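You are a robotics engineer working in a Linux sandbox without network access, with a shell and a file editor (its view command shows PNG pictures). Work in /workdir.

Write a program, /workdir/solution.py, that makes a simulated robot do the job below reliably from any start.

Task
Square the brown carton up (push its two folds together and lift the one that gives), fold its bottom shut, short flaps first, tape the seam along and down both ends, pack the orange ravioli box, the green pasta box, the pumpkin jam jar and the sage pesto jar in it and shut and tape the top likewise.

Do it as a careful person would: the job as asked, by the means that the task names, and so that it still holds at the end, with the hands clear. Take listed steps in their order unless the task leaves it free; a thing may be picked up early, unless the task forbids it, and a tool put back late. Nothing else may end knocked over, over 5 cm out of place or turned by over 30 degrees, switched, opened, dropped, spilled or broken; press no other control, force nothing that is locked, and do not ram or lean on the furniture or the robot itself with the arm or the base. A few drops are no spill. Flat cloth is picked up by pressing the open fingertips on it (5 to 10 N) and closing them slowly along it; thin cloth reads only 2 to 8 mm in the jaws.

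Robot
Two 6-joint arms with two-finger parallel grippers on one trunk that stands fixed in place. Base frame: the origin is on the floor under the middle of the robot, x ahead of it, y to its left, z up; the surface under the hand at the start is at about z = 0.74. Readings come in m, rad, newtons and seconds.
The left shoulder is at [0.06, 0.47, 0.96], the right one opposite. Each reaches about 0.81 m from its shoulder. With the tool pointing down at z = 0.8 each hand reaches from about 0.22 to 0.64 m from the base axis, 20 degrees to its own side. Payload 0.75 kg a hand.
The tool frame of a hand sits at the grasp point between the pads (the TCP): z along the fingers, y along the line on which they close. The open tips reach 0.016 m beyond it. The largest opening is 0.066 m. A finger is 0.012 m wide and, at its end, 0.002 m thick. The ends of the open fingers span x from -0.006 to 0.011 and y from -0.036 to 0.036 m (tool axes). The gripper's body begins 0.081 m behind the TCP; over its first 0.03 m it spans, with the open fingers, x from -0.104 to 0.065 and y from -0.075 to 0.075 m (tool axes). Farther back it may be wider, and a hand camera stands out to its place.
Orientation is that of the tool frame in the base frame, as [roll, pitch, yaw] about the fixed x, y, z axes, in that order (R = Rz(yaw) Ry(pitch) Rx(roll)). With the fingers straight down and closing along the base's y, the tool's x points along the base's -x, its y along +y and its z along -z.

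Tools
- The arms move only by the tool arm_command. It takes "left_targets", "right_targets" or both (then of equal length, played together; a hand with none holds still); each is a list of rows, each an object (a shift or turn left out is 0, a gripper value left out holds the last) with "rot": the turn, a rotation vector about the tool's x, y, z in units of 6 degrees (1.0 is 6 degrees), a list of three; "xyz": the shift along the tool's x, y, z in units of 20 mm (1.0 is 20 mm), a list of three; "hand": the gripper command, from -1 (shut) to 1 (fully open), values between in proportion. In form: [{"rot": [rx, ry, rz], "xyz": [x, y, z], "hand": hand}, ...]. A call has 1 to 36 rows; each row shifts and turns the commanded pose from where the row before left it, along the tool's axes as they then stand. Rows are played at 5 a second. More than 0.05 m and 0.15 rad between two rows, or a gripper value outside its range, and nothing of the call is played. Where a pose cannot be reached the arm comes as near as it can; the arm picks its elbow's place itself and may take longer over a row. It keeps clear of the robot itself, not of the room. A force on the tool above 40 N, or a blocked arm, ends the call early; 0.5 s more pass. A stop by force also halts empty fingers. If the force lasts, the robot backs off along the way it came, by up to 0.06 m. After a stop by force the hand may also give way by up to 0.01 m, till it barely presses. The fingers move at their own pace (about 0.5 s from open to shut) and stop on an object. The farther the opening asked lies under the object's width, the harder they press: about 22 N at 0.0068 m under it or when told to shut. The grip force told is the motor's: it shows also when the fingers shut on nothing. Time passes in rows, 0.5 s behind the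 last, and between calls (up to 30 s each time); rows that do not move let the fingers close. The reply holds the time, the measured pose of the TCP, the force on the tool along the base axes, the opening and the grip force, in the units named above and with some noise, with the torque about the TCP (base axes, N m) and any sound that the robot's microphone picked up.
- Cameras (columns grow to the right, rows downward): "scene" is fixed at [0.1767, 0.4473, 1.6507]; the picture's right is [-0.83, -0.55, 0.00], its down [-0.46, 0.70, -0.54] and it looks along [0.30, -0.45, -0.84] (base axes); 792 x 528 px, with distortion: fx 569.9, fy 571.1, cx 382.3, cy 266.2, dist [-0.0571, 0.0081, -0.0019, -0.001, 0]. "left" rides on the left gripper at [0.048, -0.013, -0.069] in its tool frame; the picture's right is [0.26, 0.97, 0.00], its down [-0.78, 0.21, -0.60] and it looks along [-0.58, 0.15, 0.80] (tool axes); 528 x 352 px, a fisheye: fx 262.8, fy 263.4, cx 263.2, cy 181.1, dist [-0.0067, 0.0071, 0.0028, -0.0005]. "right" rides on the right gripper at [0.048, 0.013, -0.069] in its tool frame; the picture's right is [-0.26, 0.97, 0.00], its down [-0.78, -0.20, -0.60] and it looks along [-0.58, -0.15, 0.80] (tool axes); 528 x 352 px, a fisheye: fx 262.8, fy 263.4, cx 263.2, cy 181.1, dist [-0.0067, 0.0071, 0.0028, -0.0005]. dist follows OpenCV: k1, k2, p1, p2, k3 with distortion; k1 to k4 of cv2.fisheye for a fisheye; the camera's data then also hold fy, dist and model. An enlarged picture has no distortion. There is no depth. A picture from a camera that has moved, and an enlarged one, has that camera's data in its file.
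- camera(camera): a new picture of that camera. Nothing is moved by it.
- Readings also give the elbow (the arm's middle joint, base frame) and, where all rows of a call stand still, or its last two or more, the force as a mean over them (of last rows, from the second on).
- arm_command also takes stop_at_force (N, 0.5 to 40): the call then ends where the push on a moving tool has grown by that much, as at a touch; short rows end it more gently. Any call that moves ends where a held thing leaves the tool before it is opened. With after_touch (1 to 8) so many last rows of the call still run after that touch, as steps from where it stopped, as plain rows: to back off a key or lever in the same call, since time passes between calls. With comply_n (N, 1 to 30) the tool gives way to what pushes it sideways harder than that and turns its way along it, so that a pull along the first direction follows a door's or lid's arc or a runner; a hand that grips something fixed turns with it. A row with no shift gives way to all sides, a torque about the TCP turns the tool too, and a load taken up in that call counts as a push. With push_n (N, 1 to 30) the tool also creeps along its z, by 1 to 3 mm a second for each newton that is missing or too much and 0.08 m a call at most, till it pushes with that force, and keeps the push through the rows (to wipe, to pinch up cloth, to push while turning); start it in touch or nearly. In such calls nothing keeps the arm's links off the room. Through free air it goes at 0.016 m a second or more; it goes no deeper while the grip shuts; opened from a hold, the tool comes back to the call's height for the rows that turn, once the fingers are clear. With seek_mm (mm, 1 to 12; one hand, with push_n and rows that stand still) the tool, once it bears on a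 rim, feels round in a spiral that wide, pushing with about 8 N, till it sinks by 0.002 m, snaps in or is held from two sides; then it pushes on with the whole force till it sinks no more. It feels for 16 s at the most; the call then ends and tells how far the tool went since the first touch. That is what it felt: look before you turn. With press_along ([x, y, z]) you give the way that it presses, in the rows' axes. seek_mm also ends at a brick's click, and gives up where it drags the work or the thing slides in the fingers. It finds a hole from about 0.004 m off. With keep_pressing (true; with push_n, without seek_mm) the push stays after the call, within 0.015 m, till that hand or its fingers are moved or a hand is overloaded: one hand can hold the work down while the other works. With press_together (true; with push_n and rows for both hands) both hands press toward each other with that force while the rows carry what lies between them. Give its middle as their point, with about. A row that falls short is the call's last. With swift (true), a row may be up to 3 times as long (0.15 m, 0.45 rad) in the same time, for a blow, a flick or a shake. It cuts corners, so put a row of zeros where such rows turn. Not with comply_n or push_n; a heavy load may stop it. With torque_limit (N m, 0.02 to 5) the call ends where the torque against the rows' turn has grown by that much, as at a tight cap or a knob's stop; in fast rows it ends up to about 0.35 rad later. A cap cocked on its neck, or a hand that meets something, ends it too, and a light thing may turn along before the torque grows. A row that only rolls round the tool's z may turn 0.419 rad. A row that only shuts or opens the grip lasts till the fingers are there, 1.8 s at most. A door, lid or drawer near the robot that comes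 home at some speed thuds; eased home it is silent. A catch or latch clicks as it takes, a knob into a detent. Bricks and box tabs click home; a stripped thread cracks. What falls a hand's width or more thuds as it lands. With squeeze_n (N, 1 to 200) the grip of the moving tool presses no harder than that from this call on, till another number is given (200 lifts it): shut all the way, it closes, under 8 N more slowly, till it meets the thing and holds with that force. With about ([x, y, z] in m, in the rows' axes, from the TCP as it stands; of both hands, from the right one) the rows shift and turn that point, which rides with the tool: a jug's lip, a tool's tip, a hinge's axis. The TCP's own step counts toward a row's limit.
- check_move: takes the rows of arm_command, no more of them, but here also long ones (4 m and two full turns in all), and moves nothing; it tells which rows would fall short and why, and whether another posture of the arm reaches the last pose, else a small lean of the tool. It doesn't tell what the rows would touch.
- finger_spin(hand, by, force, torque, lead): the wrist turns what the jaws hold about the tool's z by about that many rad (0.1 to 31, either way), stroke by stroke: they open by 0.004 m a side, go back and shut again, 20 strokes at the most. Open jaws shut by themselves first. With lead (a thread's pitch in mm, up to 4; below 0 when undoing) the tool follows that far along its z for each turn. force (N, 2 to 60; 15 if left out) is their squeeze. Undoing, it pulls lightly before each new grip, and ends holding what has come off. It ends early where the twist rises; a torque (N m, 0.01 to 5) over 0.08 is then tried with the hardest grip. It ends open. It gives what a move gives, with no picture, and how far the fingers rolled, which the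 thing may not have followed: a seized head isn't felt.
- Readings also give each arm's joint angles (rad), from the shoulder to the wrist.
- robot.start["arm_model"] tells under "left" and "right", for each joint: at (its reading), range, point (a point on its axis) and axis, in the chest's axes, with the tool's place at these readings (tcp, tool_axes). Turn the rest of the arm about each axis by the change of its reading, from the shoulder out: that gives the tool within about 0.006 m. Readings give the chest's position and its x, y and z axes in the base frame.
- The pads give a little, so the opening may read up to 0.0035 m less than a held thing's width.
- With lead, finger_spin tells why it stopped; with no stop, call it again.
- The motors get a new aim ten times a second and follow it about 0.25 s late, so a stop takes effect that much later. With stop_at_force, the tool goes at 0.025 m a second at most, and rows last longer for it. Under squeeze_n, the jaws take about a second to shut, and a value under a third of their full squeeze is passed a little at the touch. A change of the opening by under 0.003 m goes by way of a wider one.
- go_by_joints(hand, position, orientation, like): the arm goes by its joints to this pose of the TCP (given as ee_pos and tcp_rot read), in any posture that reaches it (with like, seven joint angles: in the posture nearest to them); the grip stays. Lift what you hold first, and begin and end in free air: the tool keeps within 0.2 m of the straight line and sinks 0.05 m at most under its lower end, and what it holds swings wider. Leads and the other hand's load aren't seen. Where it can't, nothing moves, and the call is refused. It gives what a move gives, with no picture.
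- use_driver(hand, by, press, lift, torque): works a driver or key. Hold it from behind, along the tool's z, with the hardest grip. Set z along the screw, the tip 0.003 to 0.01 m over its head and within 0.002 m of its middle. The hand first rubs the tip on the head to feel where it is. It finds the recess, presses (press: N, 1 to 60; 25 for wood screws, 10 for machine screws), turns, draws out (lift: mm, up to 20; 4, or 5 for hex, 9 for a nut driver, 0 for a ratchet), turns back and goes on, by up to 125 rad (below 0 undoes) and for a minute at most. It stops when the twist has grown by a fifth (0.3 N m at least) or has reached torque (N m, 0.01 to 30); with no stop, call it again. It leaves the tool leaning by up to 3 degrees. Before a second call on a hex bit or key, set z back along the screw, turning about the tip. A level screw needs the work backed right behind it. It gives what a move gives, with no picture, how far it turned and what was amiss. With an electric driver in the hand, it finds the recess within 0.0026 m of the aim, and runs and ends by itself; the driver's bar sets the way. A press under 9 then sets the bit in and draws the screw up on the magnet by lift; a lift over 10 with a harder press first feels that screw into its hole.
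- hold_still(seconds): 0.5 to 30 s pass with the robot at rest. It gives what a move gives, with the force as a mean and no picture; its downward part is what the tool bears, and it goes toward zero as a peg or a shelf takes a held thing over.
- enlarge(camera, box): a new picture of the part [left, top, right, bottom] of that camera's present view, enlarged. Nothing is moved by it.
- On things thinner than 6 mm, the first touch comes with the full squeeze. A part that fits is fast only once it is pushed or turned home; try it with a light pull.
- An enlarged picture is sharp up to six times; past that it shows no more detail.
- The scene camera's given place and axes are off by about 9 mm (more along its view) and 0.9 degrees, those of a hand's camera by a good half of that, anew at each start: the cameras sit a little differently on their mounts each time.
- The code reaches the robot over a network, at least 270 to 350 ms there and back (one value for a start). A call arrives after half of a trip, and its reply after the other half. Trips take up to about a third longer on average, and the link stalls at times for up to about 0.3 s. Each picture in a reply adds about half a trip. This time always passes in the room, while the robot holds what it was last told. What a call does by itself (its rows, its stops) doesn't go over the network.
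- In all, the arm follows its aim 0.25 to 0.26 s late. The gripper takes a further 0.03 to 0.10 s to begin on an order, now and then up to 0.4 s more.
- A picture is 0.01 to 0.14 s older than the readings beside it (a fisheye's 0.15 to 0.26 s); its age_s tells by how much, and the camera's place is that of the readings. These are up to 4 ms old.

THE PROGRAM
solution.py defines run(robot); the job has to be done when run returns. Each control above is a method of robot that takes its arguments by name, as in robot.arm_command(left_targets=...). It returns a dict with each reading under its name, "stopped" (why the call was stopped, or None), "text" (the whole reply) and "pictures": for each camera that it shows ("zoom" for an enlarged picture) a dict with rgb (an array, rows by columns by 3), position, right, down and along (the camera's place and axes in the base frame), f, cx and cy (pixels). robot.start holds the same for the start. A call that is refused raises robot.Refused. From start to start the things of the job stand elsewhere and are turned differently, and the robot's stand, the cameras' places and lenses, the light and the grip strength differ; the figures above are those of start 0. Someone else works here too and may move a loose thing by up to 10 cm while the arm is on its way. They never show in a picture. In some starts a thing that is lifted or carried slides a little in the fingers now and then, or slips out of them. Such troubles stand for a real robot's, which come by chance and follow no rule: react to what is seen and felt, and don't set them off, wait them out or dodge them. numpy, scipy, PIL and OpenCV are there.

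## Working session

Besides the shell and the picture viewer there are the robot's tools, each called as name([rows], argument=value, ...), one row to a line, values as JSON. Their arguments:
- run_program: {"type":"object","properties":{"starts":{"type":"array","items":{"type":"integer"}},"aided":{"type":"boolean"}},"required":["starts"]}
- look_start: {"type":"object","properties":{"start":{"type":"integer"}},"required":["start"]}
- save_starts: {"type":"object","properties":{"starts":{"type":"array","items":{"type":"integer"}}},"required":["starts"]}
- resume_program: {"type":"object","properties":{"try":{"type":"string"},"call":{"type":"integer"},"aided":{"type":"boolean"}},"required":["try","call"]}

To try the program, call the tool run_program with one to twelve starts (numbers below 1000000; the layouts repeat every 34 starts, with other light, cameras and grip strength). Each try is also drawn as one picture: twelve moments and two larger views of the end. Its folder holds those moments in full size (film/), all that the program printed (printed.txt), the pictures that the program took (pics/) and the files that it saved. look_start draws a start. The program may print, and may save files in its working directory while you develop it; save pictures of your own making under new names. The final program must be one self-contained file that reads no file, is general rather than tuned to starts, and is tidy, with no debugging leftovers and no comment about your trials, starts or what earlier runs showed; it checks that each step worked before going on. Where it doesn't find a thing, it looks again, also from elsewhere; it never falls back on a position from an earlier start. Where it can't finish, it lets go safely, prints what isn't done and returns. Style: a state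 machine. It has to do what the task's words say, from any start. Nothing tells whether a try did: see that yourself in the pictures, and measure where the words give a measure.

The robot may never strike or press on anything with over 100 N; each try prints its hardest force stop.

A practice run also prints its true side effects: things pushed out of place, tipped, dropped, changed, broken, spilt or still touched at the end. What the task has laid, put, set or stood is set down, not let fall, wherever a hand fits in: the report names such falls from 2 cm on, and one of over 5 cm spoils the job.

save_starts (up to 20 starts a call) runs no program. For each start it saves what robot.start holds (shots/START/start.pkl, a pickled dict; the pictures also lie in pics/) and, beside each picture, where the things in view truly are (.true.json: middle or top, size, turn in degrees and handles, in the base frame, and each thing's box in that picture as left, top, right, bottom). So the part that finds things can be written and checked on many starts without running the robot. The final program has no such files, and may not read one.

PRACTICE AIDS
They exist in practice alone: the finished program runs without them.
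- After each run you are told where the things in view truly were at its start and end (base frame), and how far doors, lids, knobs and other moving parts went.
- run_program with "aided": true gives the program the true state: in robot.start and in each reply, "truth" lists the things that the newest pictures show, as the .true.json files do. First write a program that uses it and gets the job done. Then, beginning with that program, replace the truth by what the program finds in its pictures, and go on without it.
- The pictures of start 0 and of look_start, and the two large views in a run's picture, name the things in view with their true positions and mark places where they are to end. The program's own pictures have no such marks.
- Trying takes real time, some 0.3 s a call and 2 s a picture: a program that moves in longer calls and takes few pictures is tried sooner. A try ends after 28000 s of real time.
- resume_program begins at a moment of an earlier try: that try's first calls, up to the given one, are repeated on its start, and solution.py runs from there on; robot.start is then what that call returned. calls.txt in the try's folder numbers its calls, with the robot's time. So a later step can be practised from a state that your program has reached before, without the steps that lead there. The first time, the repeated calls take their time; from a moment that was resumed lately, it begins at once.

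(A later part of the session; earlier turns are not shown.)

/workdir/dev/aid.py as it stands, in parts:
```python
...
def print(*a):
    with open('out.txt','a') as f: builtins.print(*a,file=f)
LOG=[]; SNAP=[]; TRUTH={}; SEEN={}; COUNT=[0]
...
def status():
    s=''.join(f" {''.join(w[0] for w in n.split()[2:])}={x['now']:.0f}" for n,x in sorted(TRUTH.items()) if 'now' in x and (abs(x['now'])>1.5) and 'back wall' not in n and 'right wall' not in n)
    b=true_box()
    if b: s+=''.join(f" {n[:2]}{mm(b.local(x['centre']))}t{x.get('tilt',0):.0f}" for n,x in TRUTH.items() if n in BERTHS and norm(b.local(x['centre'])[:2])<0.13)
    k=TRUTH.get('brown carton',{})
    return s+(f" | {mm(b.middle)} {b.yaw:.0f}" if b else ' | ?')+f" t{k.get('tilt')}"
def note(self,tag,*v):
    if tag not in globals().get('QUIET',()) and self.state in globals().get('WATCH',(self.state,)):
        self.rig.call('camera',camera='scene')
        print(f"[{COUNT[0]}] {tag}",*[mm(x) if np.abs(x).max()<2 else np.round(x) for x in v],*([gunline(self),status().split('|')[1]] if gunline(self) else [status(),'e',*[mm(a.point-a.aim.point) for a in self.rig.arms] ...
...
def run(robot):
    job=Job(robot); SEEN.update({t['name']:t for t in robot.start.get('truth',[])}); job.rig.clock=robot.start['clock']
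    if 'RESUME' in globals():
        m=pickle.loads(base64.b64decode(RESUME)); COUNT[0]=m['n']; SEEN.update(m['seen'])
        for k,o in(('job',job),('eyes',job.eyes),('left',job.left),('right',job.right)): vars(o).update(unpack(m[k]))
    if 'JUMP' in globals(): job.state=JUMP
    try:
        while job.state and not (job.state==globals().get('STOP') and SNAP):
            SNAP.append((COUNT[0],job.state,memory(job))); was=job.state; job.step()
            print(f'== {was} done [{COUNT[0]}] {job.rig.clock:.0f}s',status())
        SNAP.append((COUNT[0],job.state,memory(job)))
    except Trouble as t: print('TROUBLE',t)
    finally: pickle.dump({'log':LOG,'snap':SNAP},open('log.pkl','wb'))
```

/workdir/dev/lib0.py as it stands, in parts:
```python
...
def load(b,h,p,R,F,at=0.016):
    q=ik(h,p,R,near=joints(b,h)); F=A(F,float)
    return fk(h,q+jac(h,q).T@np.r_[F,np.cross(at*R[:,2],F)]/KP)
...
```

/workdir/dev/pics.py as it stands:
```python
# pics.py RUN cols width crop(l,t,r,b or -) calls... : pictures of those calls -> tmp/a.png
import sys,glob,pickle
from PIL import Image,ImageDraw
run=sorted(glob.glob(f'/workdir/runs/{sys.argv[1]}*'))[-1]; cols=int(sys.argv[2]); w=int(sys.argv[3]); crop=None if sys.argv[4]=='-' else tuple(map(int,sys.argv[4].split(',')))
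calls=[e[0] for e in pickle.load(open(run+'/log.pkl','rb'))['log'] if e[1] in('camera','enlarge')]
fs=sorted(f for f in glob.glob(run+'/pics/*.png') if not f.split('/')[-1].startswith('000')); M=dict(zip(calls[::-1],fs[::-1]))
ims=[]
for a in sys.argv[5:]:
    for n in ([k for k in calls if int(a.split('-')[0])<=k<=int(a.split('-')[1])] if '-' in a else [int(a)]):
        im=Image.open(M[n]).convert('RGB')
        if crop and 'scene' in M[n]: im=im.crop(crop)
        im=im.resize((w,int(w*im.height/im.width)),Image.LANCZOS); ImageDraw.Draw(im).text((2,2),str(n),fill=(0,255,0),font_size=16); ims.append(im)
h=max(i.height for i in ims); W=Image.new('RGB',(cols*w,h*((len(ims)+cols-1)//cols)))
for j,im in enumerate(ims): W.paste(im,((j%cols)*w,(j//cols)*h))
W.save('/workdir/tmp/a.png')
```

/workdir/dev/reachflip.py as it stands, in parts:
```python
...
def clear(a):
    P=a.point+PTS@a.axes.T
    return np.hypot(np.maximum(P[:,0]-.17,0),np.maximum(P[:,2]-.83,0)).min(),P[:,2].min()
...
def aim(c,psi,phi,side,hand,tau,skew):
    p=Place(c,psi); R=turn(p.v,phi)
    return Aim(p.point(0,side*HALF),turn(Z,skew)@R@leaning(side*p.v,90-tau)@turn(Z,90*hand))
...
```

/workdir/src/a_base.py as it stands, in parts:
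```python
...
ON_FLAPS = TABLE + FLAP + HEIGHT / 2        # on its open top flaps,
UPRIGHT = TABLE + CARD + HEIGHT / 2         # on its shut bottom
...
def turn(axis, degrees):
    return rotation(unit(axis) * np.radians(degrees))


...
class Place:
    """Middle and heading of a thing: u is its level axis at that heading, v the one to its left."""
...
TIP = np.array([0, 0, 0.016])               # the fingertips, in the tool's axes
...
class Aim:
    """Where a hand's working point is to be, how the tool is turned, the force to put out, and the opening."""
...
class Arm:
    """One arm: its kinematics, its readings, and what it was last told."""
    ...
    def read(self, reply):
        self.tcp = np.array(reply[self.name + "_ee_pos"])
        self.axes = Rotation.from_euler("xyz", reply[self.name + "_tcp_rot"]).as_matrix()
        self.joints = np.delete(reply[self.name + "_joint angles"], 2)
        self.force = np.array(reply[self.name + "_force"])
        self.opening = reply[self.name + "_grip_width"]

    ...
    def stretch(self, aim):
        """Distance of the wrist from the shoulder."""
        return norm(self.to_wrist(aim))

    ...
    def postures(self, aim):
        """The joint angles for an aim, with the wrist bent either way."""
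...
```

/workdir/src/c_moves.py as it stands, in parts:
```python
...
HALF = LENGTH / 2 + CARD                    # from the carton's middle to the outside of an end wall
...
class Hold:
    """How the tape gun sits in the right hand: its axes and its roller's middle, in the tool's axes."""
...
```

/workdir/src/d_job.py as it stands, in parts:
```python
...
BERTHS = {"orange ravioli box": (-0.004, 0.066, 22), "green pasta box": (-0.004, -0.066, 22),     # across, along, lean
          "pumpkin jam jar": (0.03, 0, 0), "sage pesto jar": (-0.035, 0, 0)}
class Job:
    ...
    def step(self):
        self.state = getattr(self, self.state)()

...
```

```bash
cd /workdir
./o 047 . 70 210
```

```text
--- runs/047_start30
 carton [379 -130 866] 44 off [1 6 1] -1 bbf=90 fbf=90 lbf=90 lw=89 rbf=90 | [379 -130 866] 44 t90
[222] clamped -3 bbf=90 fbf=90 lbf=90 lw=89 rbf=90 | [378 -132 866] 45 t90 e [-4 -4 3] [-1 -2 -7]
[226] slid bbf=90 fbf=90 lbf=90 lw=89 rbf=90 | [390 -215 866] 9 t90 e [4 -2 -1] [3 -2 0]
 carton [390 -214 866] 9 off [5 1 1] 1 bbf=90 fbf=90 lbf=90 lw=89 rbf=90 | [390 -214 866] 9 t90
[237] clamped -1 [-9 27 4] [13 -19 -8] bbf=90 fbf=90 lbf=90 lw=89 rbf=90 | [390 -216 870] 9 t90 e [1 -2 16] [0 -6 -1]
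[239] rolled 229 bbf=90 fbf=90 lbf=90 lw=89 rbf=90 | [377 -215 941] 6 t54 e [5 0 27] [-4 -2 2]
[241] rolled 227 bbf=90 lbf=90 lw=89 | [369 -216 908] 6 t5 e [-1 0 5] [1 0 -2]
[243] rolled 227 bbf=90 lbf=90 lw=89 | [383 -216 883] 4 t63 e [4 0 -7] [-1 -1 -4]
[245] rolled 228 bbf=90 fbf=90 lbf=90 lw=89 | [392 -214 801] 4 t92 e [1 -1 9] [-3 -2 3]
== turn_over done [246] 560s bbf=90 fbf=90 lbf=90 lw=89 | [392 -214 801] 4 t92
 carton [392 -215 792] 6 off [7 0 -2] -2 bbf=90 rbf=90 | [392 -215 792] 6 t90
[259] spread bbf=90 btf=-106 fbf=90 ftf=-98 lw=89 rbf=90 | [395 -213 792] 7 t90 e [-10 -3 1] [4 0 5]
 carton [393 -214 792] 7 off [1 1 -2] 1 bbf=90 btf=-63 ftf=-58 rbf=90 | [393 -214 792] 7 t90
== spread_flaps done [264] 599s bbf=90 btf=-63 ftf=-58 rbf=90 | [393 -214 792] 7 t90
 carton [393 -214 792] 7 off [0 0 -2] 0 bbf=90 btf=-63 ftf=-58 rbf=90 | [393 -214 792] 7 t90
== next_good done [267] 600s bbf=90 btf=-63 ftf=-58 rbf=90 | [393 -214 792] 7 t90
[277] gripped 51 btf=-63 ftf=-58 lw=89 rbf=90 | [394 -214 792] 6 t90 e [-2 4 -4] [-4 -3 1]
[278] relay [340 30 760] 70.0 btf=-63 ftf=-58 lw=89 rbf=90 | [394 -214 792] 6 t90 e [-2 4 -4] [-4 -3 1]
== bring_near done [283] 629s btf=-63 ftf=-58 lw=89 rbf=90 | [394 -214 792] 6 t90
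 carton [393 -214 792] 7 off [0 0 -2] 0 bbf=90 btf=-63 ftf=-58 rbf=90 | [393 -214 792] 7 t90
== next_good done [287] 635s bbf=90 btf=-63 ftf=-58 rbf=90 | [393 -214 792] 7 t90
[296] gripped 51 bbf=90 btf=-63 fbf=90 ftf=-58 lbf=90 lw=89 rbf=90 | [393 -214 792] 7 t90 e [-1 2 6] [3 5 2]
[304] in bbf=90 btf=-63 fbf=90 ftf=-58 lbf=90 lw=89 rbf=90 or[-5 73 -11]t22 | [394 -214 792] 6 t90 e [-1 2 7] [1 8 6]
[307] out bbf=90 btf=-63 fbf=90 ftf=-58 lbf=90 lw=89 rbf=90 or[-4 84 -25]t0 | [393 -214 792] 7 t90 e [-2 2 7] [-1 4 -1]
== pack done [307] 670s bbf=90 btf=-63 fbf=90 ftf=-58 lbf=90 lw=89 rbf=90 or[-4 84 -25]t0 | [393 -214 792] 7 t90
 carton [393 -214 792] 7 off [0 0 -2] 0 bbf=90 btf=-63 ftf=-58 rbf=90 or[-4 84 -25]t0 | [393 -214 792] 7 t90
== next_good done [311] 674s bbf=90 btf=-63 ftf=-58 rbf=90 or[-4 84 -25]t0 | [393 -214 792] 7 t90
[322] gripped 51 btf=-63 lbf=90 lw=89 rbf=90 or[-5 84 -25]t0 | [394 -214 792] 6 t90 e [2 -1 5] [-4 -4 0]
[323] relay [340 30 760] 70.0 btf=-63 lbf=90 lw=89 rbf=90 or[-5 84 -25]t0 | [394 -214 792] 6 t90 e [2 -1 5] [-4 -4 0]
== bring_near done [328] 705s btf=-63 lbf=90 lw=89 rbf=90 or[-5 84 -25]t0 | [394 -214 792] 6 t90
 carton [393 -214 792] 7 off [0 0 -2] 0 bbf=90 btf=-63 ftf=-58 rbf=90 or[-4 84 -25]t0 | [393 -214 792] 7 t90
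== next_good done [332] 710s bbf=90 btf=-63 ftf=-58 rbf=90 or[-4 84 -25]t0 | [393 -214 792] 7 t90
[344] gripped 51 bbf=90 btf=-63 fbf=90 ftf=-58 lbf=90 lw=89 rbf=90 or[-4 84 -25]t0 | [393 -214 792] 7 t90 e [-7 4 8] [1 3 1]
[352] in bbf=90 btf=-63 fbf=90 ftf=-58 lbf=90 lw=89 rbf=90 or[-5 84 -25]t0 gr[-1 -62 -14]t22 | [394 -214 792] 6 t90 e [-7 4 8] [0 7 1]
[355] out bbf=90 btf=-63 fbf=90 ftf=-58 lbf=90 rbf=90 or[-4 84 -25]t0 gr[-2 -66 -25]t0 | [393 -214 792] 7 t90 e [-7 4 8] [1 6 0]
== pack done [355] 749s bbf=90 btf=-63 fbf=90 ftf=-58 lbf=90 rbf=90 or[-4 84 -25]t0 gr[-2 -66 -25]t0 | [393 -214 792] 7 t90
 carton [393 -214 792] 7 off [0 0 -2] 0 bbf=90 btf=-63 ftf=-58 rbf=90 or[-4 84 -25]t0 gr[-2 -66 -25]t0 | [393 -214 792] 7 t90
== next_good done [359] 753s bbf=90 btf=-63 ftf=-58 rbf=90 or[-4 84 -25]t0 gr[-2 -66 -25]t0 | [393 -214 792] 7 t90
[368] gripped 49 btf=-63 fbf=90 ftf=-58 lbf=90 lw=89 or[-5 84 -25]t0 gr[-1 -65 -25]t0 | [394 -214 792] 6 t90 e [-1 -2 0] [1 -2 3]
[369] relay [360 10 764] 100.0 btf=-63 fbf=90 ftf=-58 lbf=90 lw=89 or[-5 84 -25]t0 gr[-1 -65 -25]t0 | [394 -214 792] 6 t90 e [-1 -2 0] [1 -2 3]
== bring_near done [374] 779s btf=-63 fbf=90 ftf=-58 lbf=90 lw=89 or[-5 84 -25]t0 gr[-1 -65 -25]t0 | [394 -214 792] 6 t90
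 carton [393 -214 792] 7 off [0 0 -2] 0 bbf=90 btf=-63 ftf=-58 rbf=90 or[-4 84 -25]t0 gr[-2 -66 -25]t0 | [393 -214 792] 7 t90
== next_good done [378] 785s bbf=90 btf=-63 ftf=-58 rbf=90 or[-4 84 -25]t0 gr[-2 -66 -25]t0 | [393 -214 792] 7 t90
[391] gripped 49 bbf=90 btf=-63 fbf=90 ftf=-58 lbf=90 lw=89 or[-5 84 -25]t0 gr[-1 -65 -25]t0 | [394 -214 792] 6 t90 e [-3 1 3] [2 3 2]
[398] in bbf=90 fbf=90 ftf=-58 lbf=90 lw=89 rbf=90 or[-5 84 -25]t0 gr[-1 -65 -25]t0 pu[31 4 -18]t1 | [394 -214 792] 6 t90 e [-3 1 3] [2 6 4]
[401] out bbf=90 btf=-63 fbf=90 ftf=-58 lbf=90 lw=89 or[-5 84 -25]t0 gr[-1 -65 -25]t0 pu[31 4 -24]t0 | [394 -214 792] 6 t90 e [-3 1 3] [1 4 1]
== pack done [401] 822s bbf=90 btf=-63 fbf=90 ftf=-58 lbf=90 lw=89 or[-5 84 -25]t0 gr[-1 -65 -25]t0 pu[31 4 -24]t0 | [394 -214 792] 6 t90
 carton [393 -214 792] 7 off [0 0 -2] 0 bbf=90 btf=-63 ftf=-58 rbf=90 or[-4 84 -25]t0 gr[-2 -66 -25]t0 pu[31 3 -24]t0 | [393 -214 792] 7 t90
== next_good done [405] 827s bbf=90 btf=-63 ftf=-58 rbf=90 or[-4 84 -25]t0 gr[-2 -66 -25]t0 pu[31 3 -24]t0 | [393 -214 792] 7 t90
[417] gripped 49 btf=-63 ftf=-58 lw=89 rbf=90 or[-5 84 -25]t0 gr[-1 -65 -25]t0 pu[31 4 -24]t0 | [394 -214 792] 6 t90 e [1 1 -2] [0 -2 4]
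[418] relay [360 10 764] 70.0 btf=-63 ftf=-58 lw=89 rbf=90 or[-5 84 -25]t0 gr[-1 -65 -25]t0 pu[31 4 -24]t0 | [394 -214 792] 6 t90 e [1 1 -2] [0 -2 4]
== bring_near done [423] 857s btf=-63 ftf=-58 lw=89 rbf=90 or[-5 84 -25]t0 gr[-1 -65 -25]t0 pu[31 4 -24]t0 | [394 -214 792] 6 t90
 carton [393 -214 792] 7 off [0 0 -2] 0 bbf=90 btf=-63 ftf=-58 rbf=90 or[-4 84 -25]t0 gr[-2 -66 -25]t0 pu[31 3 -24]t0 | [393 -214 792] 7 t90
== next_good done [427] 863s bbf=90 btf=-63 ftf=-58 rbf=90 or[-4 84 -25]t0 gr[-2 -66 -25]t0 pu[31 3 -24]t0 | [393 -214 792] 7 t90
[441] gripped 48 bbf=90 btf=-63 fbf=90 ftf=-58 lbf=90 lw=89 or[-5 84 -25]t0 gr[-1 -65 -25]t0 pu[31 4 -24]t0 | [394 -214 792] 6 t90 e [5 -2 16] [1 3 9]
[447] in bbf=90 btf=-63 fbf=90 lbf=90 lw=89 rbf=90 or[-5 84 -25]t0 gr[-1 -65 -25]t0 pu[31 4 -24]t0 sa[-33 4 -24]t1 | [394 -214 792] 6 t90 e [5 -2 16] [0 7 3]
[450] out bbf=90 btf=-63 fbf=90 ftf=-58 lbf=90 lw=89 or[-5 84 -25]t0 gr[-1 -65 -25]t0 pu[31 4 -24]t0 sa[-33 4 -25]t0 | [394 -214 792] 6 t90 e [5 -2 16] [0 6 2]
== pack done [450] 901s bbf=90 btf=-63 fbf=90 ftf=-58 lbf=90 lw=89 or[-5 84 -25]t0 gr[-1 -65 -25]t0 pu[31 4 -24]t0 sa[-33 4 -25]t0 | [394 -214 792] 6 t90
 carton [393 -214 792] 7 off [0 0 -2] 0 bbf=90 btf=-63 ftf=-58 rbf=90 or[-4 84 -25]t0 gr[-2 -66 -25]t0 pu[31 3 -24]t0 sa[-33 4 -25]t0 | [393 -214 792] 7 t90
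[459] clamped -2 bbf=90 btf=-63 fbf=90 ftf=-58 lbf=90 lw=89 rbf=90 or[-6 83 -25]t0 gr[-1 -66 -25]t0 sa[-34 4 -25]t0 | [394 -213 792] 6 t90 e [1 -1 7] [-4 -3 -2]
[463] slid bbf=90 btf=-63 fbf=90 lbf=90 lw=89 rbf=90 or[-5 83 -25]t0 gr[-1 -66 -25]t0 pu[31 3 -25]t0 sa[-33 4 -25]t0 | [386 -130 792] 44 t90 e [2 -3 10] [3 -4 -1]
 carton [386 -128 792] 44 off [6 2 -2] -1 bbf=90 btf=-63 rbf=90 or[-6 83 -25]t0 gr[-1 -66 -25]t0 pu[31 3 -25]t0 sa[-34 4 -25]t0 | [386 -128 792] 44 t90
== next_good done [467] 933s bbf=90 btf=-63 rbf=90 or[-6 83 -25]t0 gr[-1 -66 -25]t0 pu[31 3 -25]t0 sa[-34 4 -25]t0 | [386 -128 792] 44 t90
[474] squared btf=-63 fbf=90 ftf=-57 lbf=90 ltf=66 lw=89 rbf=90 rtf=59 or[-5 83 -25]t0 gr[-1 -66 -25]t0 pu[31 3 -25]t0 sa[-34 4 -25]t0 | [386 -128 792] 44 t90 e [0 -3 3] [3 -4 3]
[478] bent bbf=90 fbf=90 ftf=-57 lbf=90 ltf=124 lw=89 rbf=90 rtf=118 or[-5 83 -25]t0 gr[-1 -66 -25]t0 pu[31 3 -25]t0 sa[-33 3 -25]t0 | [386 -127 792] 44 t90 e [3 1 1] [-4 7 1]
== fold_short_flaps done [482] 1045s bbf=90 fbf=90 ftf=-57 lbf=90 ltf=124 lw=89 rbf=90 rtf=118 or[-5 83 -25]t0 gr[-1 -66 -25]t0 pu[31 3 -25]t0 sa[-33 3 -25]t0 | [386 -127 792] 44 t90
 carton [386 -127 792] 44 off [0 1 -2] 0 bbf=90 btf=-62 ltf=79 rbf=90 rtf=75 or[-6 83 -25]t0 gr[-1 -66 -25]t0 pu[31 3 -25]t0 sa[-33 3 -25]t0 | [386 -127 792] 44 t90
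[493] raised bbf=90 btf=6 fbf=90 ftf=-28 lbf=90 ltf=78 lw=89 rtf=75 or[-6 83 -25]t0 gr[-1 -66 -25]t0 pu[31 3 -25]t0 sa[-33 3 -24]t0 | [382 -152 792] 44 t90 e [4 3 1] [-3 1 1]
 ! 496 [] stopped in row 2 (right hand): the force on the tool passed its limit at 40 N (the reading
[497] jam bbf=90 btf=8 fbf=90 ftf=13 lbf=90 ltf=79 lw=90 rtf=76 or[-5 83 -25]t0 gr[-1 -66 -25]t0 pu[31 2 -24]t0 sa[-34 4 -25]t0 | [415 -127 792] 41 t90 e [0 0 0] [0 0 0]
```

View /workdir/runs/047_start30/film.png

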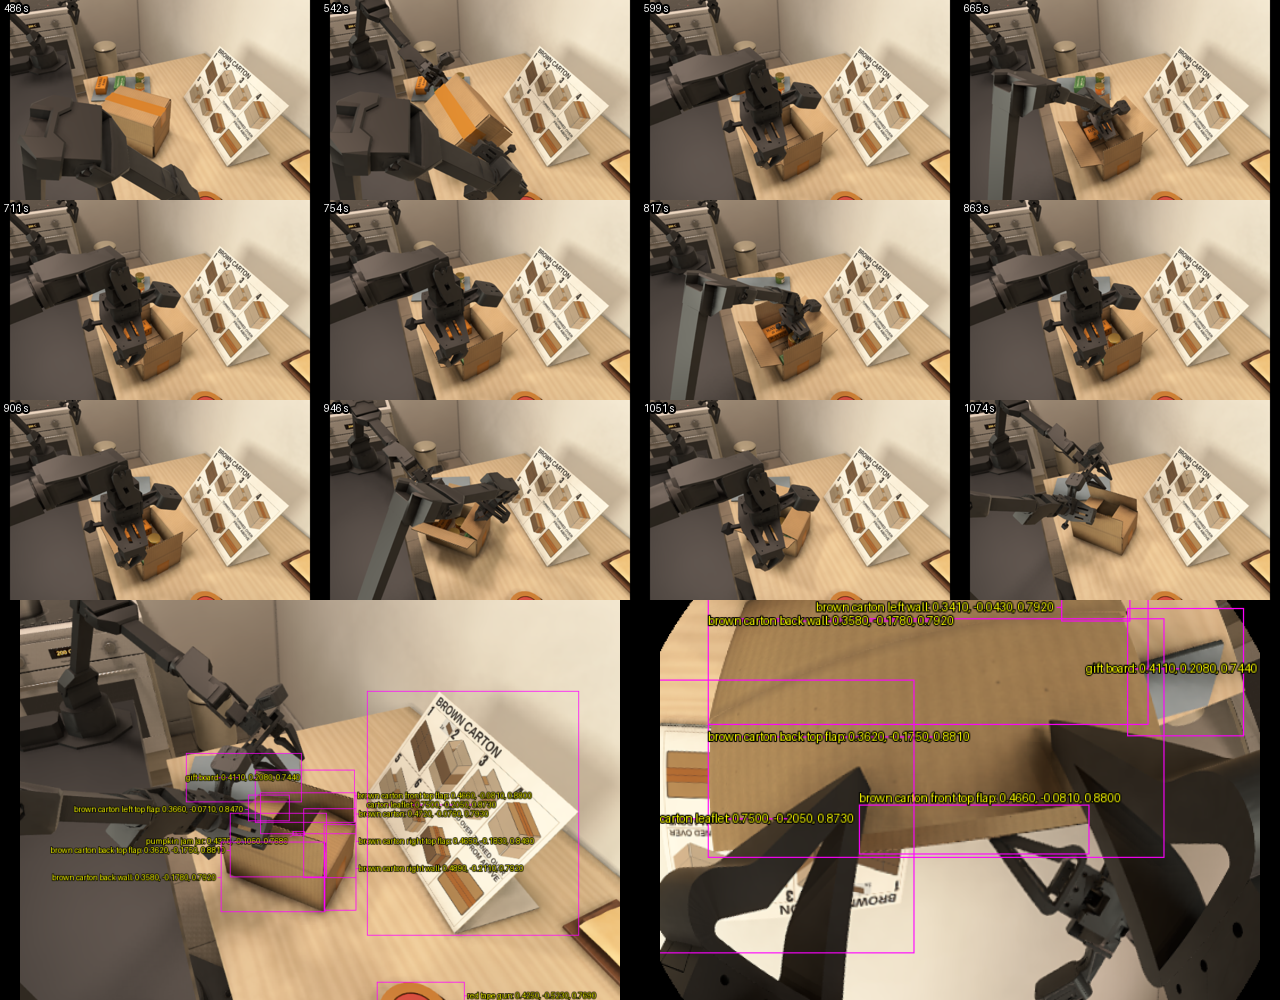

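```bash
cd /workdir && python3 - <<'E'
p='dev/aid.py'; s=open(p).read()
s=s.replace("and (abs(x['now'])>1.5) and","and (abs(x['now'])>1.5) and not ('bottom' in n and abs(x['now']-90)<1.5 or 'wall' in n and abs(x['now']-89.5)<1) and")
s=s.replace("if n in BERTHS and norm","if n in BERTHS and SHOWGOODS[0] and norm").replace("LOG=[];","SHOWGOODS=[0]; LOG=[];")
s=s.replace("def note(self,tag,*v):\n","def note(self,tag,*v):\n    SHOWGOODS[0]=tag=='out'\n")
s=s.replace("was=job.state; job.step()","was=job.state; job.step(); SHOWGOODS[0]=0")
open(p,'w').write(s)
E
cat > tmp/t.py <<'E'
import pickle,glob,sys
for run in sys.argv[1:]:
  for d in sorted(glob.glob(f'runs/{run}*')):
    try: L=pickle.load(open(d+'/log.pkl','rb'))['log']
    except Exception as e: print(d,'no log'); continue
    last=None; out=[]
    for e in L:
        r=e[3]; v={t['name'][13:]:t['now'] for t in r.get('truth',[]) if 'now' in t and ('left' in t['name'] or 'right' in t['name']) and 'flap' in t['name'] and abs(t['now'])>30 and not(run=='047' and 'bottom' in t['name'])}
        if v and r.get('clock') and e[1]=='camera':
            k=' '.join(f"{n[0]}{x:.0f}" for n,x in sorted(v.items()))
            if k!=last: out.append(f"{r['clock']:.0f}s:{k}"); last=k
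    if out: print(d,' | '.join(out[:9]))
E
python3 tmp/t.py 039 040 041 047; head -c 1500 runs/028_*/printed.txt; cat dev/flap.py | head -5
```

```text
[62] 135:  bbf=-0 bw=89 fbf=-1 lbf=121 lw=91 rbf=116 rw=91 | ([0.344, -0.097, 0.911], -99.0) 90
[62]  l p [ 0.3663 -0.0137  0.9088] err [-1.3 -4.   7.1] [-0.1 -0.5 -0.1] F [2.5, -7.0, 5.5] w 0.0001 20.5
[62]  r p [ 0.3385 -0.1752  0.9165] err [ 0.9  5.9 14.8] [ 2.  -1.  -0.2] F [1.3, 4.3, 8.4] w 0.0002 20.6
[64] rel:  bbf=-0 bw=90 fbf=-1 lbf=70 lw=90 rbf=63 rw=90 | ([0.344, -0.097, 0.911], -99.0) 90
[69] cyc:  bbf=-0 btf=1 bw=91 fbf=-1 lbf=71 lw=89 rbf=67 rw=89 | ([0.346, -0.095, 0.911], -100.0) 90
[71] 155:  bbf=-0 btf=2 bw=91 fbf=-1 lbf=149 lw=89 rbf=156 rw=89 | None 90
[71]  l p [ 0.3682 -0.0045  0.8978] err [-0.  -0.1  4. ] [-0.4 -0.4  0.1] F [-7.5, 11.8, 0.8] w 0.0001 20.6
[71]  r p [ 0.3365 -0.1827  0.9042] err [-0.4  3.7 10.4] [ 1.8 -0.8  0.3] F [-4.2, -2.4, 3.6] w 0.0002 20.6
[73] rel:  bbf=-0 bw=93 fbf=-1 lbf=82 lw=87 rbf=86 rw=87 | ([0.347, -0.09, 0.911], -102.0) 90
[76] held:  bbf=-0 btf=1 bw=92 fbf=-1 lbf=126 lw=88 rbf=131 rw=88 | ([0.347, -0.09, 0.911], -102.0) 90
[78] rel:  bbf=-0 bw=93 fbf=-1 ftf=1 lbf=82 lw=87 rbf=93 rw=87 | ([0.345, -0.09, 0.911], -103.0) 90
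[81] held:  bbf=-0 btf=1 bw=92 fbf=-1 lbf=125 lw=88 rbf=130 rw=88 | ([0.345, -0.09, 0.911], -103.0) 90
[83] rel:  bbf=-0 bw=93 fbf=-1 ftf=1 lbf=82 lw=87 rbf=91 rw=87 | ([0.343, -0.091, 0.911], -104.0) 90
def fl(b,name):
    t=b.truth['brown carton '+name+' flap']; p=A(t['pivot']); ax=unit(t['axis']); return p,np.cross(ax,Z),ax
def arc(f,a,r,off=0.008):
    p,i,ax=f; a=np.radians(a); return p+r*(Z*np.cos(a)+i*np.sin(a))+off*(Z*np.sin(a)-i*np.cos(a))
def brief(b,tag=''):
```

```bash
cd /workdir && grep -h "^\[[0-9]*\] [a-z0-9]*[a-z0-9 ]*:" runs/028_*/printed.txt | sed -E 's/(bbf|fbf|btf|ftf|bw|lw|rw)=-?[0-9]+ ?//g; s/\|.*//' | tr -s ' ' | tr '\n' ';'; echo; cat dev/e1[5-7].py | grep -n "hold\|wait" | head; for r in 039 040 041; do grep -h "bent\|fold_short_flaps done" -A1 runs/$r*/out.txt | sed -E 's/(bbf|fbf|btf|ftf)=-?[0-9]+ ?//g; s/\|.*//' | tr -s ' ' | cut -c1-110; done
```

```text
[62] 135: lbf=121 rbf=116 ;[64] rel: lbf=70 rbf=63 ;[69] cyc: lbf=71 rbf=67 ;[71] 155: lbf=149 rbf=156 ;[73] rel: lbf=82 rbf=86 ;[76] held: lbf=126 rbf=131 ;[78] rel: lbf=82 rbf=93 ;[81] held: lbf=125 rbf=130 ;[83] rel: lbf=82 rbf=91 ;
3:    b.call('hold_still',seconds=30); print('hold',time.time()-t,b.last['clock']); t=time.time()
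4:    time.sleep(29); b.call('hold_still',seconds=1); print('sleep',time.time()-t,b.last['clock']); t=time.time()
22:        both(b,lambda s:pair(135,0.04,20,0.003,0.06*(1-s)),4); b.call('hold_still',seconds=20); brief(b,'held')
30:    both(b,lambda s:shorts(b,F,90+75*s,0.04,25-15*s*s,0.003),12); b.call('hold_still',seconds=10); brief(b,'165'); b.show()
[67] bent lbf=136 lw=88 
== fold_short_flaps done [69] 214s lbf=136 lw=88 
 carton [ 373 -128 866] 37 off [-3 4 1] -1 lbf=82 lw=88 rbf=80 
--
[79] bent lw=39 
== fold_short_flaps done [81] 230s lw=39 
 carton [ 538 -139 808] -20 off [-12 -32 -58] 0 
--
[68] bent lbf=3 lw=35 
== fold_short_flaps done [70] 208s lbf=3 lw=35 
carton unseen
[74] bent lbf=11 lw=46 rbf=38 
== fold_short_flaps done [77] 277s lbf=11 lw=46 rbf=38 
 carton [ 332 -107 865] 71 off [-40 25 0] 33 lbf=10 lw=68 rbf=15 
--
[89] bent lbf=57 lw=66 rbf=56 
 ! 92 [] stopped in row 3 (right hand): the force on the tool passed its limit at 54 N (the reading
== fold_short_flaps done [92] 293s lbf=57 lw=66 rbf=56 
 carton [ 385 -140 866] 69 off [ 6 -11 1] 24 lbf=31 lw=65 rbf=31 
[107] bent lbf=140 lw=88 rbf=136 
== fold_short_flaps done [110] 316s lbf=140 lw=88 rbf=136 
 carton [ 384 -134 866] 46 off [-3 1 1] -1 lbf=85 lw=88 rbf=82 
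```

```bash
cd /workdir && cat dev/x1.py | head -40; ./o 043 . 60 130 | tail -24; python3 dev/pics.py 043 3 420 - 183-197; ls runs/043_start30/pics | tail -5
```

```text
def tape_start(self):
    rig, box = self.rig, self.box
    hold = self.hold = self.eyes.gun_in_hand()
    self.right.work_at(hold.roller)
    wall = -HALF - ROLLER
    rig.enter(hold.aim(box, wall - 0.06, 0.02, -15))
    hold = self.hold = self.eyes.gun_in_hand()
    self.right.work_at(hold.roller)
    rig.reach(hold.aim(box, wall - 0.03, -0.055, -20), hold.aim(box, wall - 0.015, -0.055, -20))
    def go(*a):
        rig.go(hold.aim(box,*a),pace=SLOW); self.note(str([round(x*1000) if abs(x)<1 else x for x in a]))
    rig.go(hold.aim(box, wall, -0.055, -20),pace=SLOW)
    go(wall,-0.055,-20,7); go(wall,-0.035,-20,7,4); go(wall,-0.015,-15,7,4); go(wall,0.005,-10,7,5); go(wall,0.03,0,2,6)
    go(wall+0.025,0.03,18,5,4); go(wall+0.025,ROLLER,20,4,-6)
    for a in(-0.08,-0.06,-0.04): go(a,ROLLER,20,5,-6)
    rig.go(hold.aim(box,-0.04,ROLLER,20,2,-6),pace=SLOW)
    return "hold_beside"
def tape_end(self):
    rig, box, hold = self.rig, self.box, self.hold
    wall = HALF + ROLLER
    def go(*a):
        rig.go(hold.aim(box,*a),pace=SLOW); self.note(str([round(x*1000) if abs(x)<1 else x for x in a]))
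    for a,r in((0.0,25),(0.04,35),(0.08,48),(0.105,58)): go(a,ROLLER,r,5,-6)
    go(wall+0.006,ROLLER,66,4,0); go(wall+0.006,-0.012,72,2,-4); go(wall,-0.012,72,-6,-4)
    for z in(-0.03,-0.045,-0.06): go(wall,z,72,-6,-5)
    return "cut"
def cut(self):
    rig, box, hold = self.rig, self.box, self.hold
    wall = HALF + ROLLER
    def go(*a):
        rig.go(hold.aim(box,*a),pace=SLOW); self.note(str([round(x*1000) if abs(x)<1 else x for x in a]))
    for r in(60,50,42): go(wall,-0.06,r,-6,-5)
    go(wall,-0.08,45,-6,-5)
    go(wall+0.03,-0.08,45,0,-5)
    return "return_gun"
Job.tape_start=tape_start; Job.tape_end=tape_end; Job.cut=cut
[173] left off roller [-7 -36 12] rake 18 slip [2 -6 4] F[-7 -2 -6] [379 -129 866] 43 t90
== hold_beside done [176] 430s bbf=90 fbf=90 lbf=90 lw=89 rbf=90 | [379 -129 866] 43 t90
 ! 177 ['heard: rip'] 
[178] [0, 12, 25, 5, -6] roller [-5 14 12] rake 21 slip [4 -7 2] F[-9 -5 -4] [379 -129 866] 43 t90
 ! 179 ['heard: rip'] 
[180] [40, 12, 35, 5, -6] roller [-2 56 12] rake 31 slip [4 -7 3] F[-8 -8 -6] [379 -129 866] 43 t90
 ! 181 ['heard: rip'] 
[182] [80, 12, 48, 5, -6] roller [0 91 13] rake 45 slip [4 -9 4] F[-7 -10 -3] [379 -129 866] 43 t90
 ! 183 ['heard: rip'] 
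[184] [105, 12, 58, 5, -6] roller [-3 119 9] rake 54 slip [5 -4 2] F[-8 -10 -3] [379 -129 866] 43 t90
[186] [132, 12, 66, 4, 0] roller [-3 137 13] rake 63 slip [4 -3 3] F[-11 -16 -6] [379 -129 866] 43 t90
[188] [132, -12, 72, 2, -4] roller [-3 134 -20] rake 68 slip [6 -4 2] F[-12 -18 -4] [379 -129 866] 43 t90
 ! 189 ['heard: rip'] 
[190] [126, -12, 72, -6, -4] roller [-14 129 -42] rake 64 slip [8 18 -5] F[11 21 -6] [379 -129 866] 43 t90
[192] [126, -30, 72, -6, -5] roller [-16 127 -50] rake 64 slip [7 16 -3] F[0 5 0] [379 -129 866] 43 t90
[194] [126, -45, 72, -6, -5] roller [-15 128 -68] rake 64 slip [6 18 -3] F[1 4 0] [379 -129 866] 43 t90
[196] [126, -60, 72, -6, -5] roller [-14 129 -88] rake 63 slip [6 21 -3] F[2 7 -1] [379 -129 866] 43 t90
== tape_end done [196] 452s bbf=90 fbf=90 lbf=90 lw=89 rbf=90 | [379 -129 866] 43 t90
[198] [126, -60, 60, -6, -5] roller [-18 128 -86] rake 53 slip [5 18 -3] F[11 19 -6] [379 -129 866] 43 t90
[200] [126, -60, 50, -6, -5] roller [-18 128 -77] rake 44 slip [5 17 -3] F[10 16 -4] [379 -129 866] 43 t90
[202] [126, -60, 42, -6, -5] roller [-19 136 -70] rake 36 slip [4 16 -3] F[9 18 0] [379 -130 866] 43 t90
[204] [126, -80, 45, -6, -5] roller [-19 140 -85] rake 39 slip [5 17 -5] F[-8 0 0] [382 -133 866] 44 t90
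[206] [156, -80, 45, 0, -5] roller [-13 182 -94] rake 36 slip [6 18 -5] F[-9 -12 -6] [382 -133 866] 44 t90
== cut done [206] 464s bbf=90 fbf=90 lbf=90 lw=89 rbf=90 | [382 -133 866] 44 t90
233_scene.png
235_scene.json
235_scene.png
237_scene.json
237_scene.png
```

View /workdir/tmp/a.png

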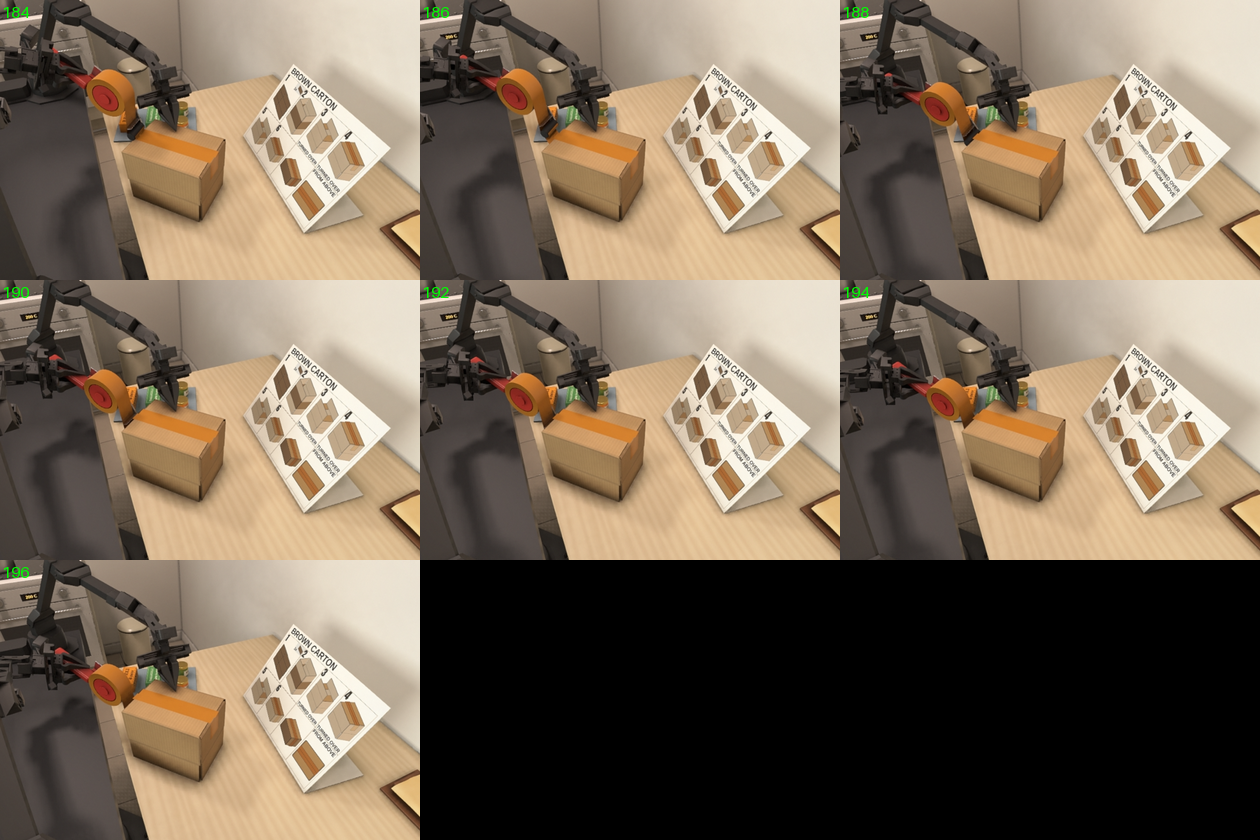

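```bash
cd /workdir && ./o 045 . 70 125 | sed 's/\[379.*//' | sed -n '2,48p'
```

```text
 carton [378 -136 866] 44 off [-6 -2 1] -1 bbf=53 fbf=53 ftf=2 lbf=88 lw=89 rbf=88 | [378 -136 866] 44 t90
[135] gun up 22 fbf=53 ftf=2 | ? t90 e [-3 -1 3] [-3 -9 -5]
== fetch_gun done [135] 369s fbf=53 ftf=2 | ? t90
== hold_flaps done [143] 384s fbf=53 ftf=2 | ? t90
 hold [130 30 146]
 hold [136 30 142]
[150] [-126, -55, -20, 7] roller [-10 -126 -62] rake -17 slip [2 -16 3] F[10 -13 -4] [380 -132 866] 44 t90
 ! 151 ['heard: rip'] 
[152] [-126, -35, -20, 7, 3] roller [-4 -126 -36] rake -16 slip [1 -19 3] F[-3 -3 -10] [380 -132 866] 44 t90
[154] [-126, -15, -15, 7, 3] roller [1 -126 -16] rake -12 slip [2 -20 3] F[1 -6 -9] [380 -132 866] 44 t90
 ! 155 ['heard: rip'] 
[156] [-126, 25, 0, 2, 4] roller [7 -118 34] rake -1 slip [2 -1 2] F[2 -2 -8] [380 -132 866] 44 t90
[158] [-106, 25, 18, 2, 2] roller [0 -99 32] rake 17 slip [3 -4 3] F[13 -1 2] [380 -132 866] 44 t90
[160] [-106, 12, 20, 2, -8] roller [-13 -98 12] rake 18 slip [4 -4 3] F[10 0 7] [380 -131 866] 44 t90
 ! 161 ['heard: rip'] 
[162] [-82, 12, 20, 2, -8] roller [-10 -77 13] rake 18 slip [4 -3 2] F[-7 -2 -2] [380 -131 866] 44 t90
 ! 163 ['heard: rip'] 
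[164] [-58, 12, 20, 2, -8] roller [-6 -57 13] rake 19 slip [4 -5 3] F[-9 -3 -4] [380 -131 866] 44 t90
 ! 165 ['heard: rip'] 
[166] [-34, 12, 20, 2, -8] roller [-7 -31 13] rake 18 slip [4 -4 2] F[-9 -4 -5] [380 -131 866] 44 t90
== tape_start done [166] 415s bbf=90 fbf=90 lbf=90 lw=89 rbf=90 | [380 -131 866] 44 t90
== hold_beside done [171] 425s bbf=90 fbf=90 lbf=90 lw=89 rbf=90 | [380 -131 866] 44 t90
 ! 172 ['heard: rip'] 
[173] [-10, 12, 26, 2, -8] roller [-2 -5 12] rake 24 slip [4 -6 3] F[-8 -6 -4] 
 ! 174 ['heard: rip'] 
[175] [13, 12, 33, 2, -8] roller [-1 20 12] rake 30 slip [4 -5 3] F[-8 -6 -4] 
 ! 176 ['heard: rip'] 
[177] [37, 12, 39, 2, -8] roller [-4 45 13] rake 36 slip [5 -7 3] F[-8 -8 -3] 
 ! 178 ['heard: rip'] 
[179] [61, 12, 45, 2, -8] roller [-2 67 12] rake 43 slip [4 -7 3] F[-8 -9 -2] 
 ! 180 ['heard: rip'] 
[181] [84, 12, 52, 2, -8] roller [-3 93 12] rake 49 slip [4 -7 4] F[-8 -11 -2] 
 ! 182 ['heard: rip'] 
[183] [108, 12, 58, 2, -8] roller [-9 122 5] rake 54 slip [6 -4 2] F[-9 -11 -6] 
[185] [132, 12, 66, 2] roller [-12 135 15] rake 63 slip [6 -3 2] F[-10 -17 -7] 
[187] [132, -8, 72, 0, -2] roller [-12 133 -6] rake 70 slip [7 -3 1] F[-10 -17 -4] 
[189] [126, -8, 72, -7] roller [-19 129 -26] rake 65 slip [8 19 -4] F[12 22 -6] 
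[191] [126, -26, 72, -7] roller [-16 129 -34] rake 64 slip [6 20 -4] F[1 7 1] 
[193] [126, -44, 72, -7] roller [-15 129 -54] rake 64 slip [8 21 -5] F[0 7 1] 
== tape_end done [193] 448s bbf=90 fbf=90 lbf=90 lw=89 rbf=90 | 
[195] [156, -35, 60] roller [-9 167 -53] rake 52 slip [6 20 -3] F[2 2 -8] 
[197] [186, 20, 45, 2] roller [-15 212 8] rake 35 slip [6 19 -5] F[2 5 -6] 
[199] [166, 60, 30] roller [-17 184 55] rake 23 slip [7 19 -4] F[13 14 4] 
== cut done [199] 456s bbf=90 fbf=90 lbf=90 lw=89 rbf=90 | 
 ! 203 ['heard: snap'] 
[205] over fbf=90 rbf=90 | ? t90 e [-4 -5 2] [0 -4 -6]
[209] nose bbf=90 fbf=90 rbf=90 | ? t90 e [-4 -5 1] [4 2 3]
```

```bash
cd /workdir && cat > tmp/t.py <<'E'
exec(open('/workdir/dev/reachflip.py').read().split("for run in")[0])
arm=Arm('right'); h=Hold(turn(Z,180)@turn(Y,47)@np.diag([-1.,1,-1]),[0.137,0.044,0.138]); arm.work=h.roller
for z in(ON_FLAPS,UPRIGHT):
  for c,psi in(((.385,-.128),44),((.36,-.16),45),((.40,-.16),50),((.41,-.13),45)):
    box=Place([*c,z],psi); s=''
    for rake in(55,65,75,85,95):
        a=h.aim(box,HALF+.012,-.035,rake)[1]; t=Aim(a.point-a.axes@(h.roller-TIP),a.axes); q=arm.postures(a)[0]
        s+=f" | {rake}: cl{clear(t)[0]*1000:.0f} s{arm.stretch(a)*1000:.0f} q{np.degrees(q[3:]).round().astype(int)}"
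    print(c,psi,s)
E
python3 tmp/t.py
```

```text
(0.385, -0.128) 44  | 55: cl167 s548 q[-65  87  34] | 65: cl128 s564 q[-71  92  30] | 75: cl87 s578 q[-77  97  24] | 85: cl45 s590 q[-83  99  20] | 95: cl0 s599 q[-89 101  18]
(0.36, -0.16) 45  | 55: cl167 s514 q[-65  87  40] | 65: cl128 s530 q[-70  93  37] | 75: cl87 s544 q[-75  97  33] | 85: cl45 s556 q[-81 101  29] | 95: cl0 s566 q[-87 105  24]
(0.4, -0.16) 50  | 55: cl167 s481 q[-68  78  41] | 65: cl128 s493 q[-73  84  40] | 75: cl87 s505 q[-78  90  39] | 85: cl45 s516 q[-83  95  36] | 95: cl0 s525 q[-88  99  33]
(0.41, -0.13) 45  | 55: cl167 s539 q[-66  83  34] | 65: cl128 s554 q[-72  89  31] | 75: cl87 s567 q[-78  93  27] | 85: cl45 s578 q[-84  97  22] | 95: cl0 s587 q[-90  99  19]
(0.385, -0.128) 44  | 55: cl96 s532 q[-66  83  44] | 65: cl57 s555 q[-71  89  39] | 75: cl15 s576 q[-76  95  32] | 85: cl0 s594 q[-82  98  28] | 95: cl0 s611 q[-88  99  25]
(0.36, -0.16) 45  | 55: cl96 s497 q[-66  82  50] | 65: cl57 s520 q[-70  89  46] | 75: cl15 s542 q[-75  95  41] | 85: cl0 s561 q[-80 100  35] | 95: cl0 s578 q[-86 104  27]
(0.4, -0.16) 50  | 55: cl96 s463 q[-70  74  52] | 65: cl57 s483 q[-74  82  50] | 75: cl15 s502 q[-78  88  47] | 85: cl0 s521 q[-82  94  43] | 95: cl0 s538 q[-87  99  38]
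(0.41, -0.13) 45  | 55: cl96 s523 q[-67  79  44] | 65: cl57 s544 q[-72  86  40] | 75: cl15 s564 q[-77  92  34] | 85: cl0 s582 q[-83  96  27] | 95: cl0 s599 q[-89  98  26]
```

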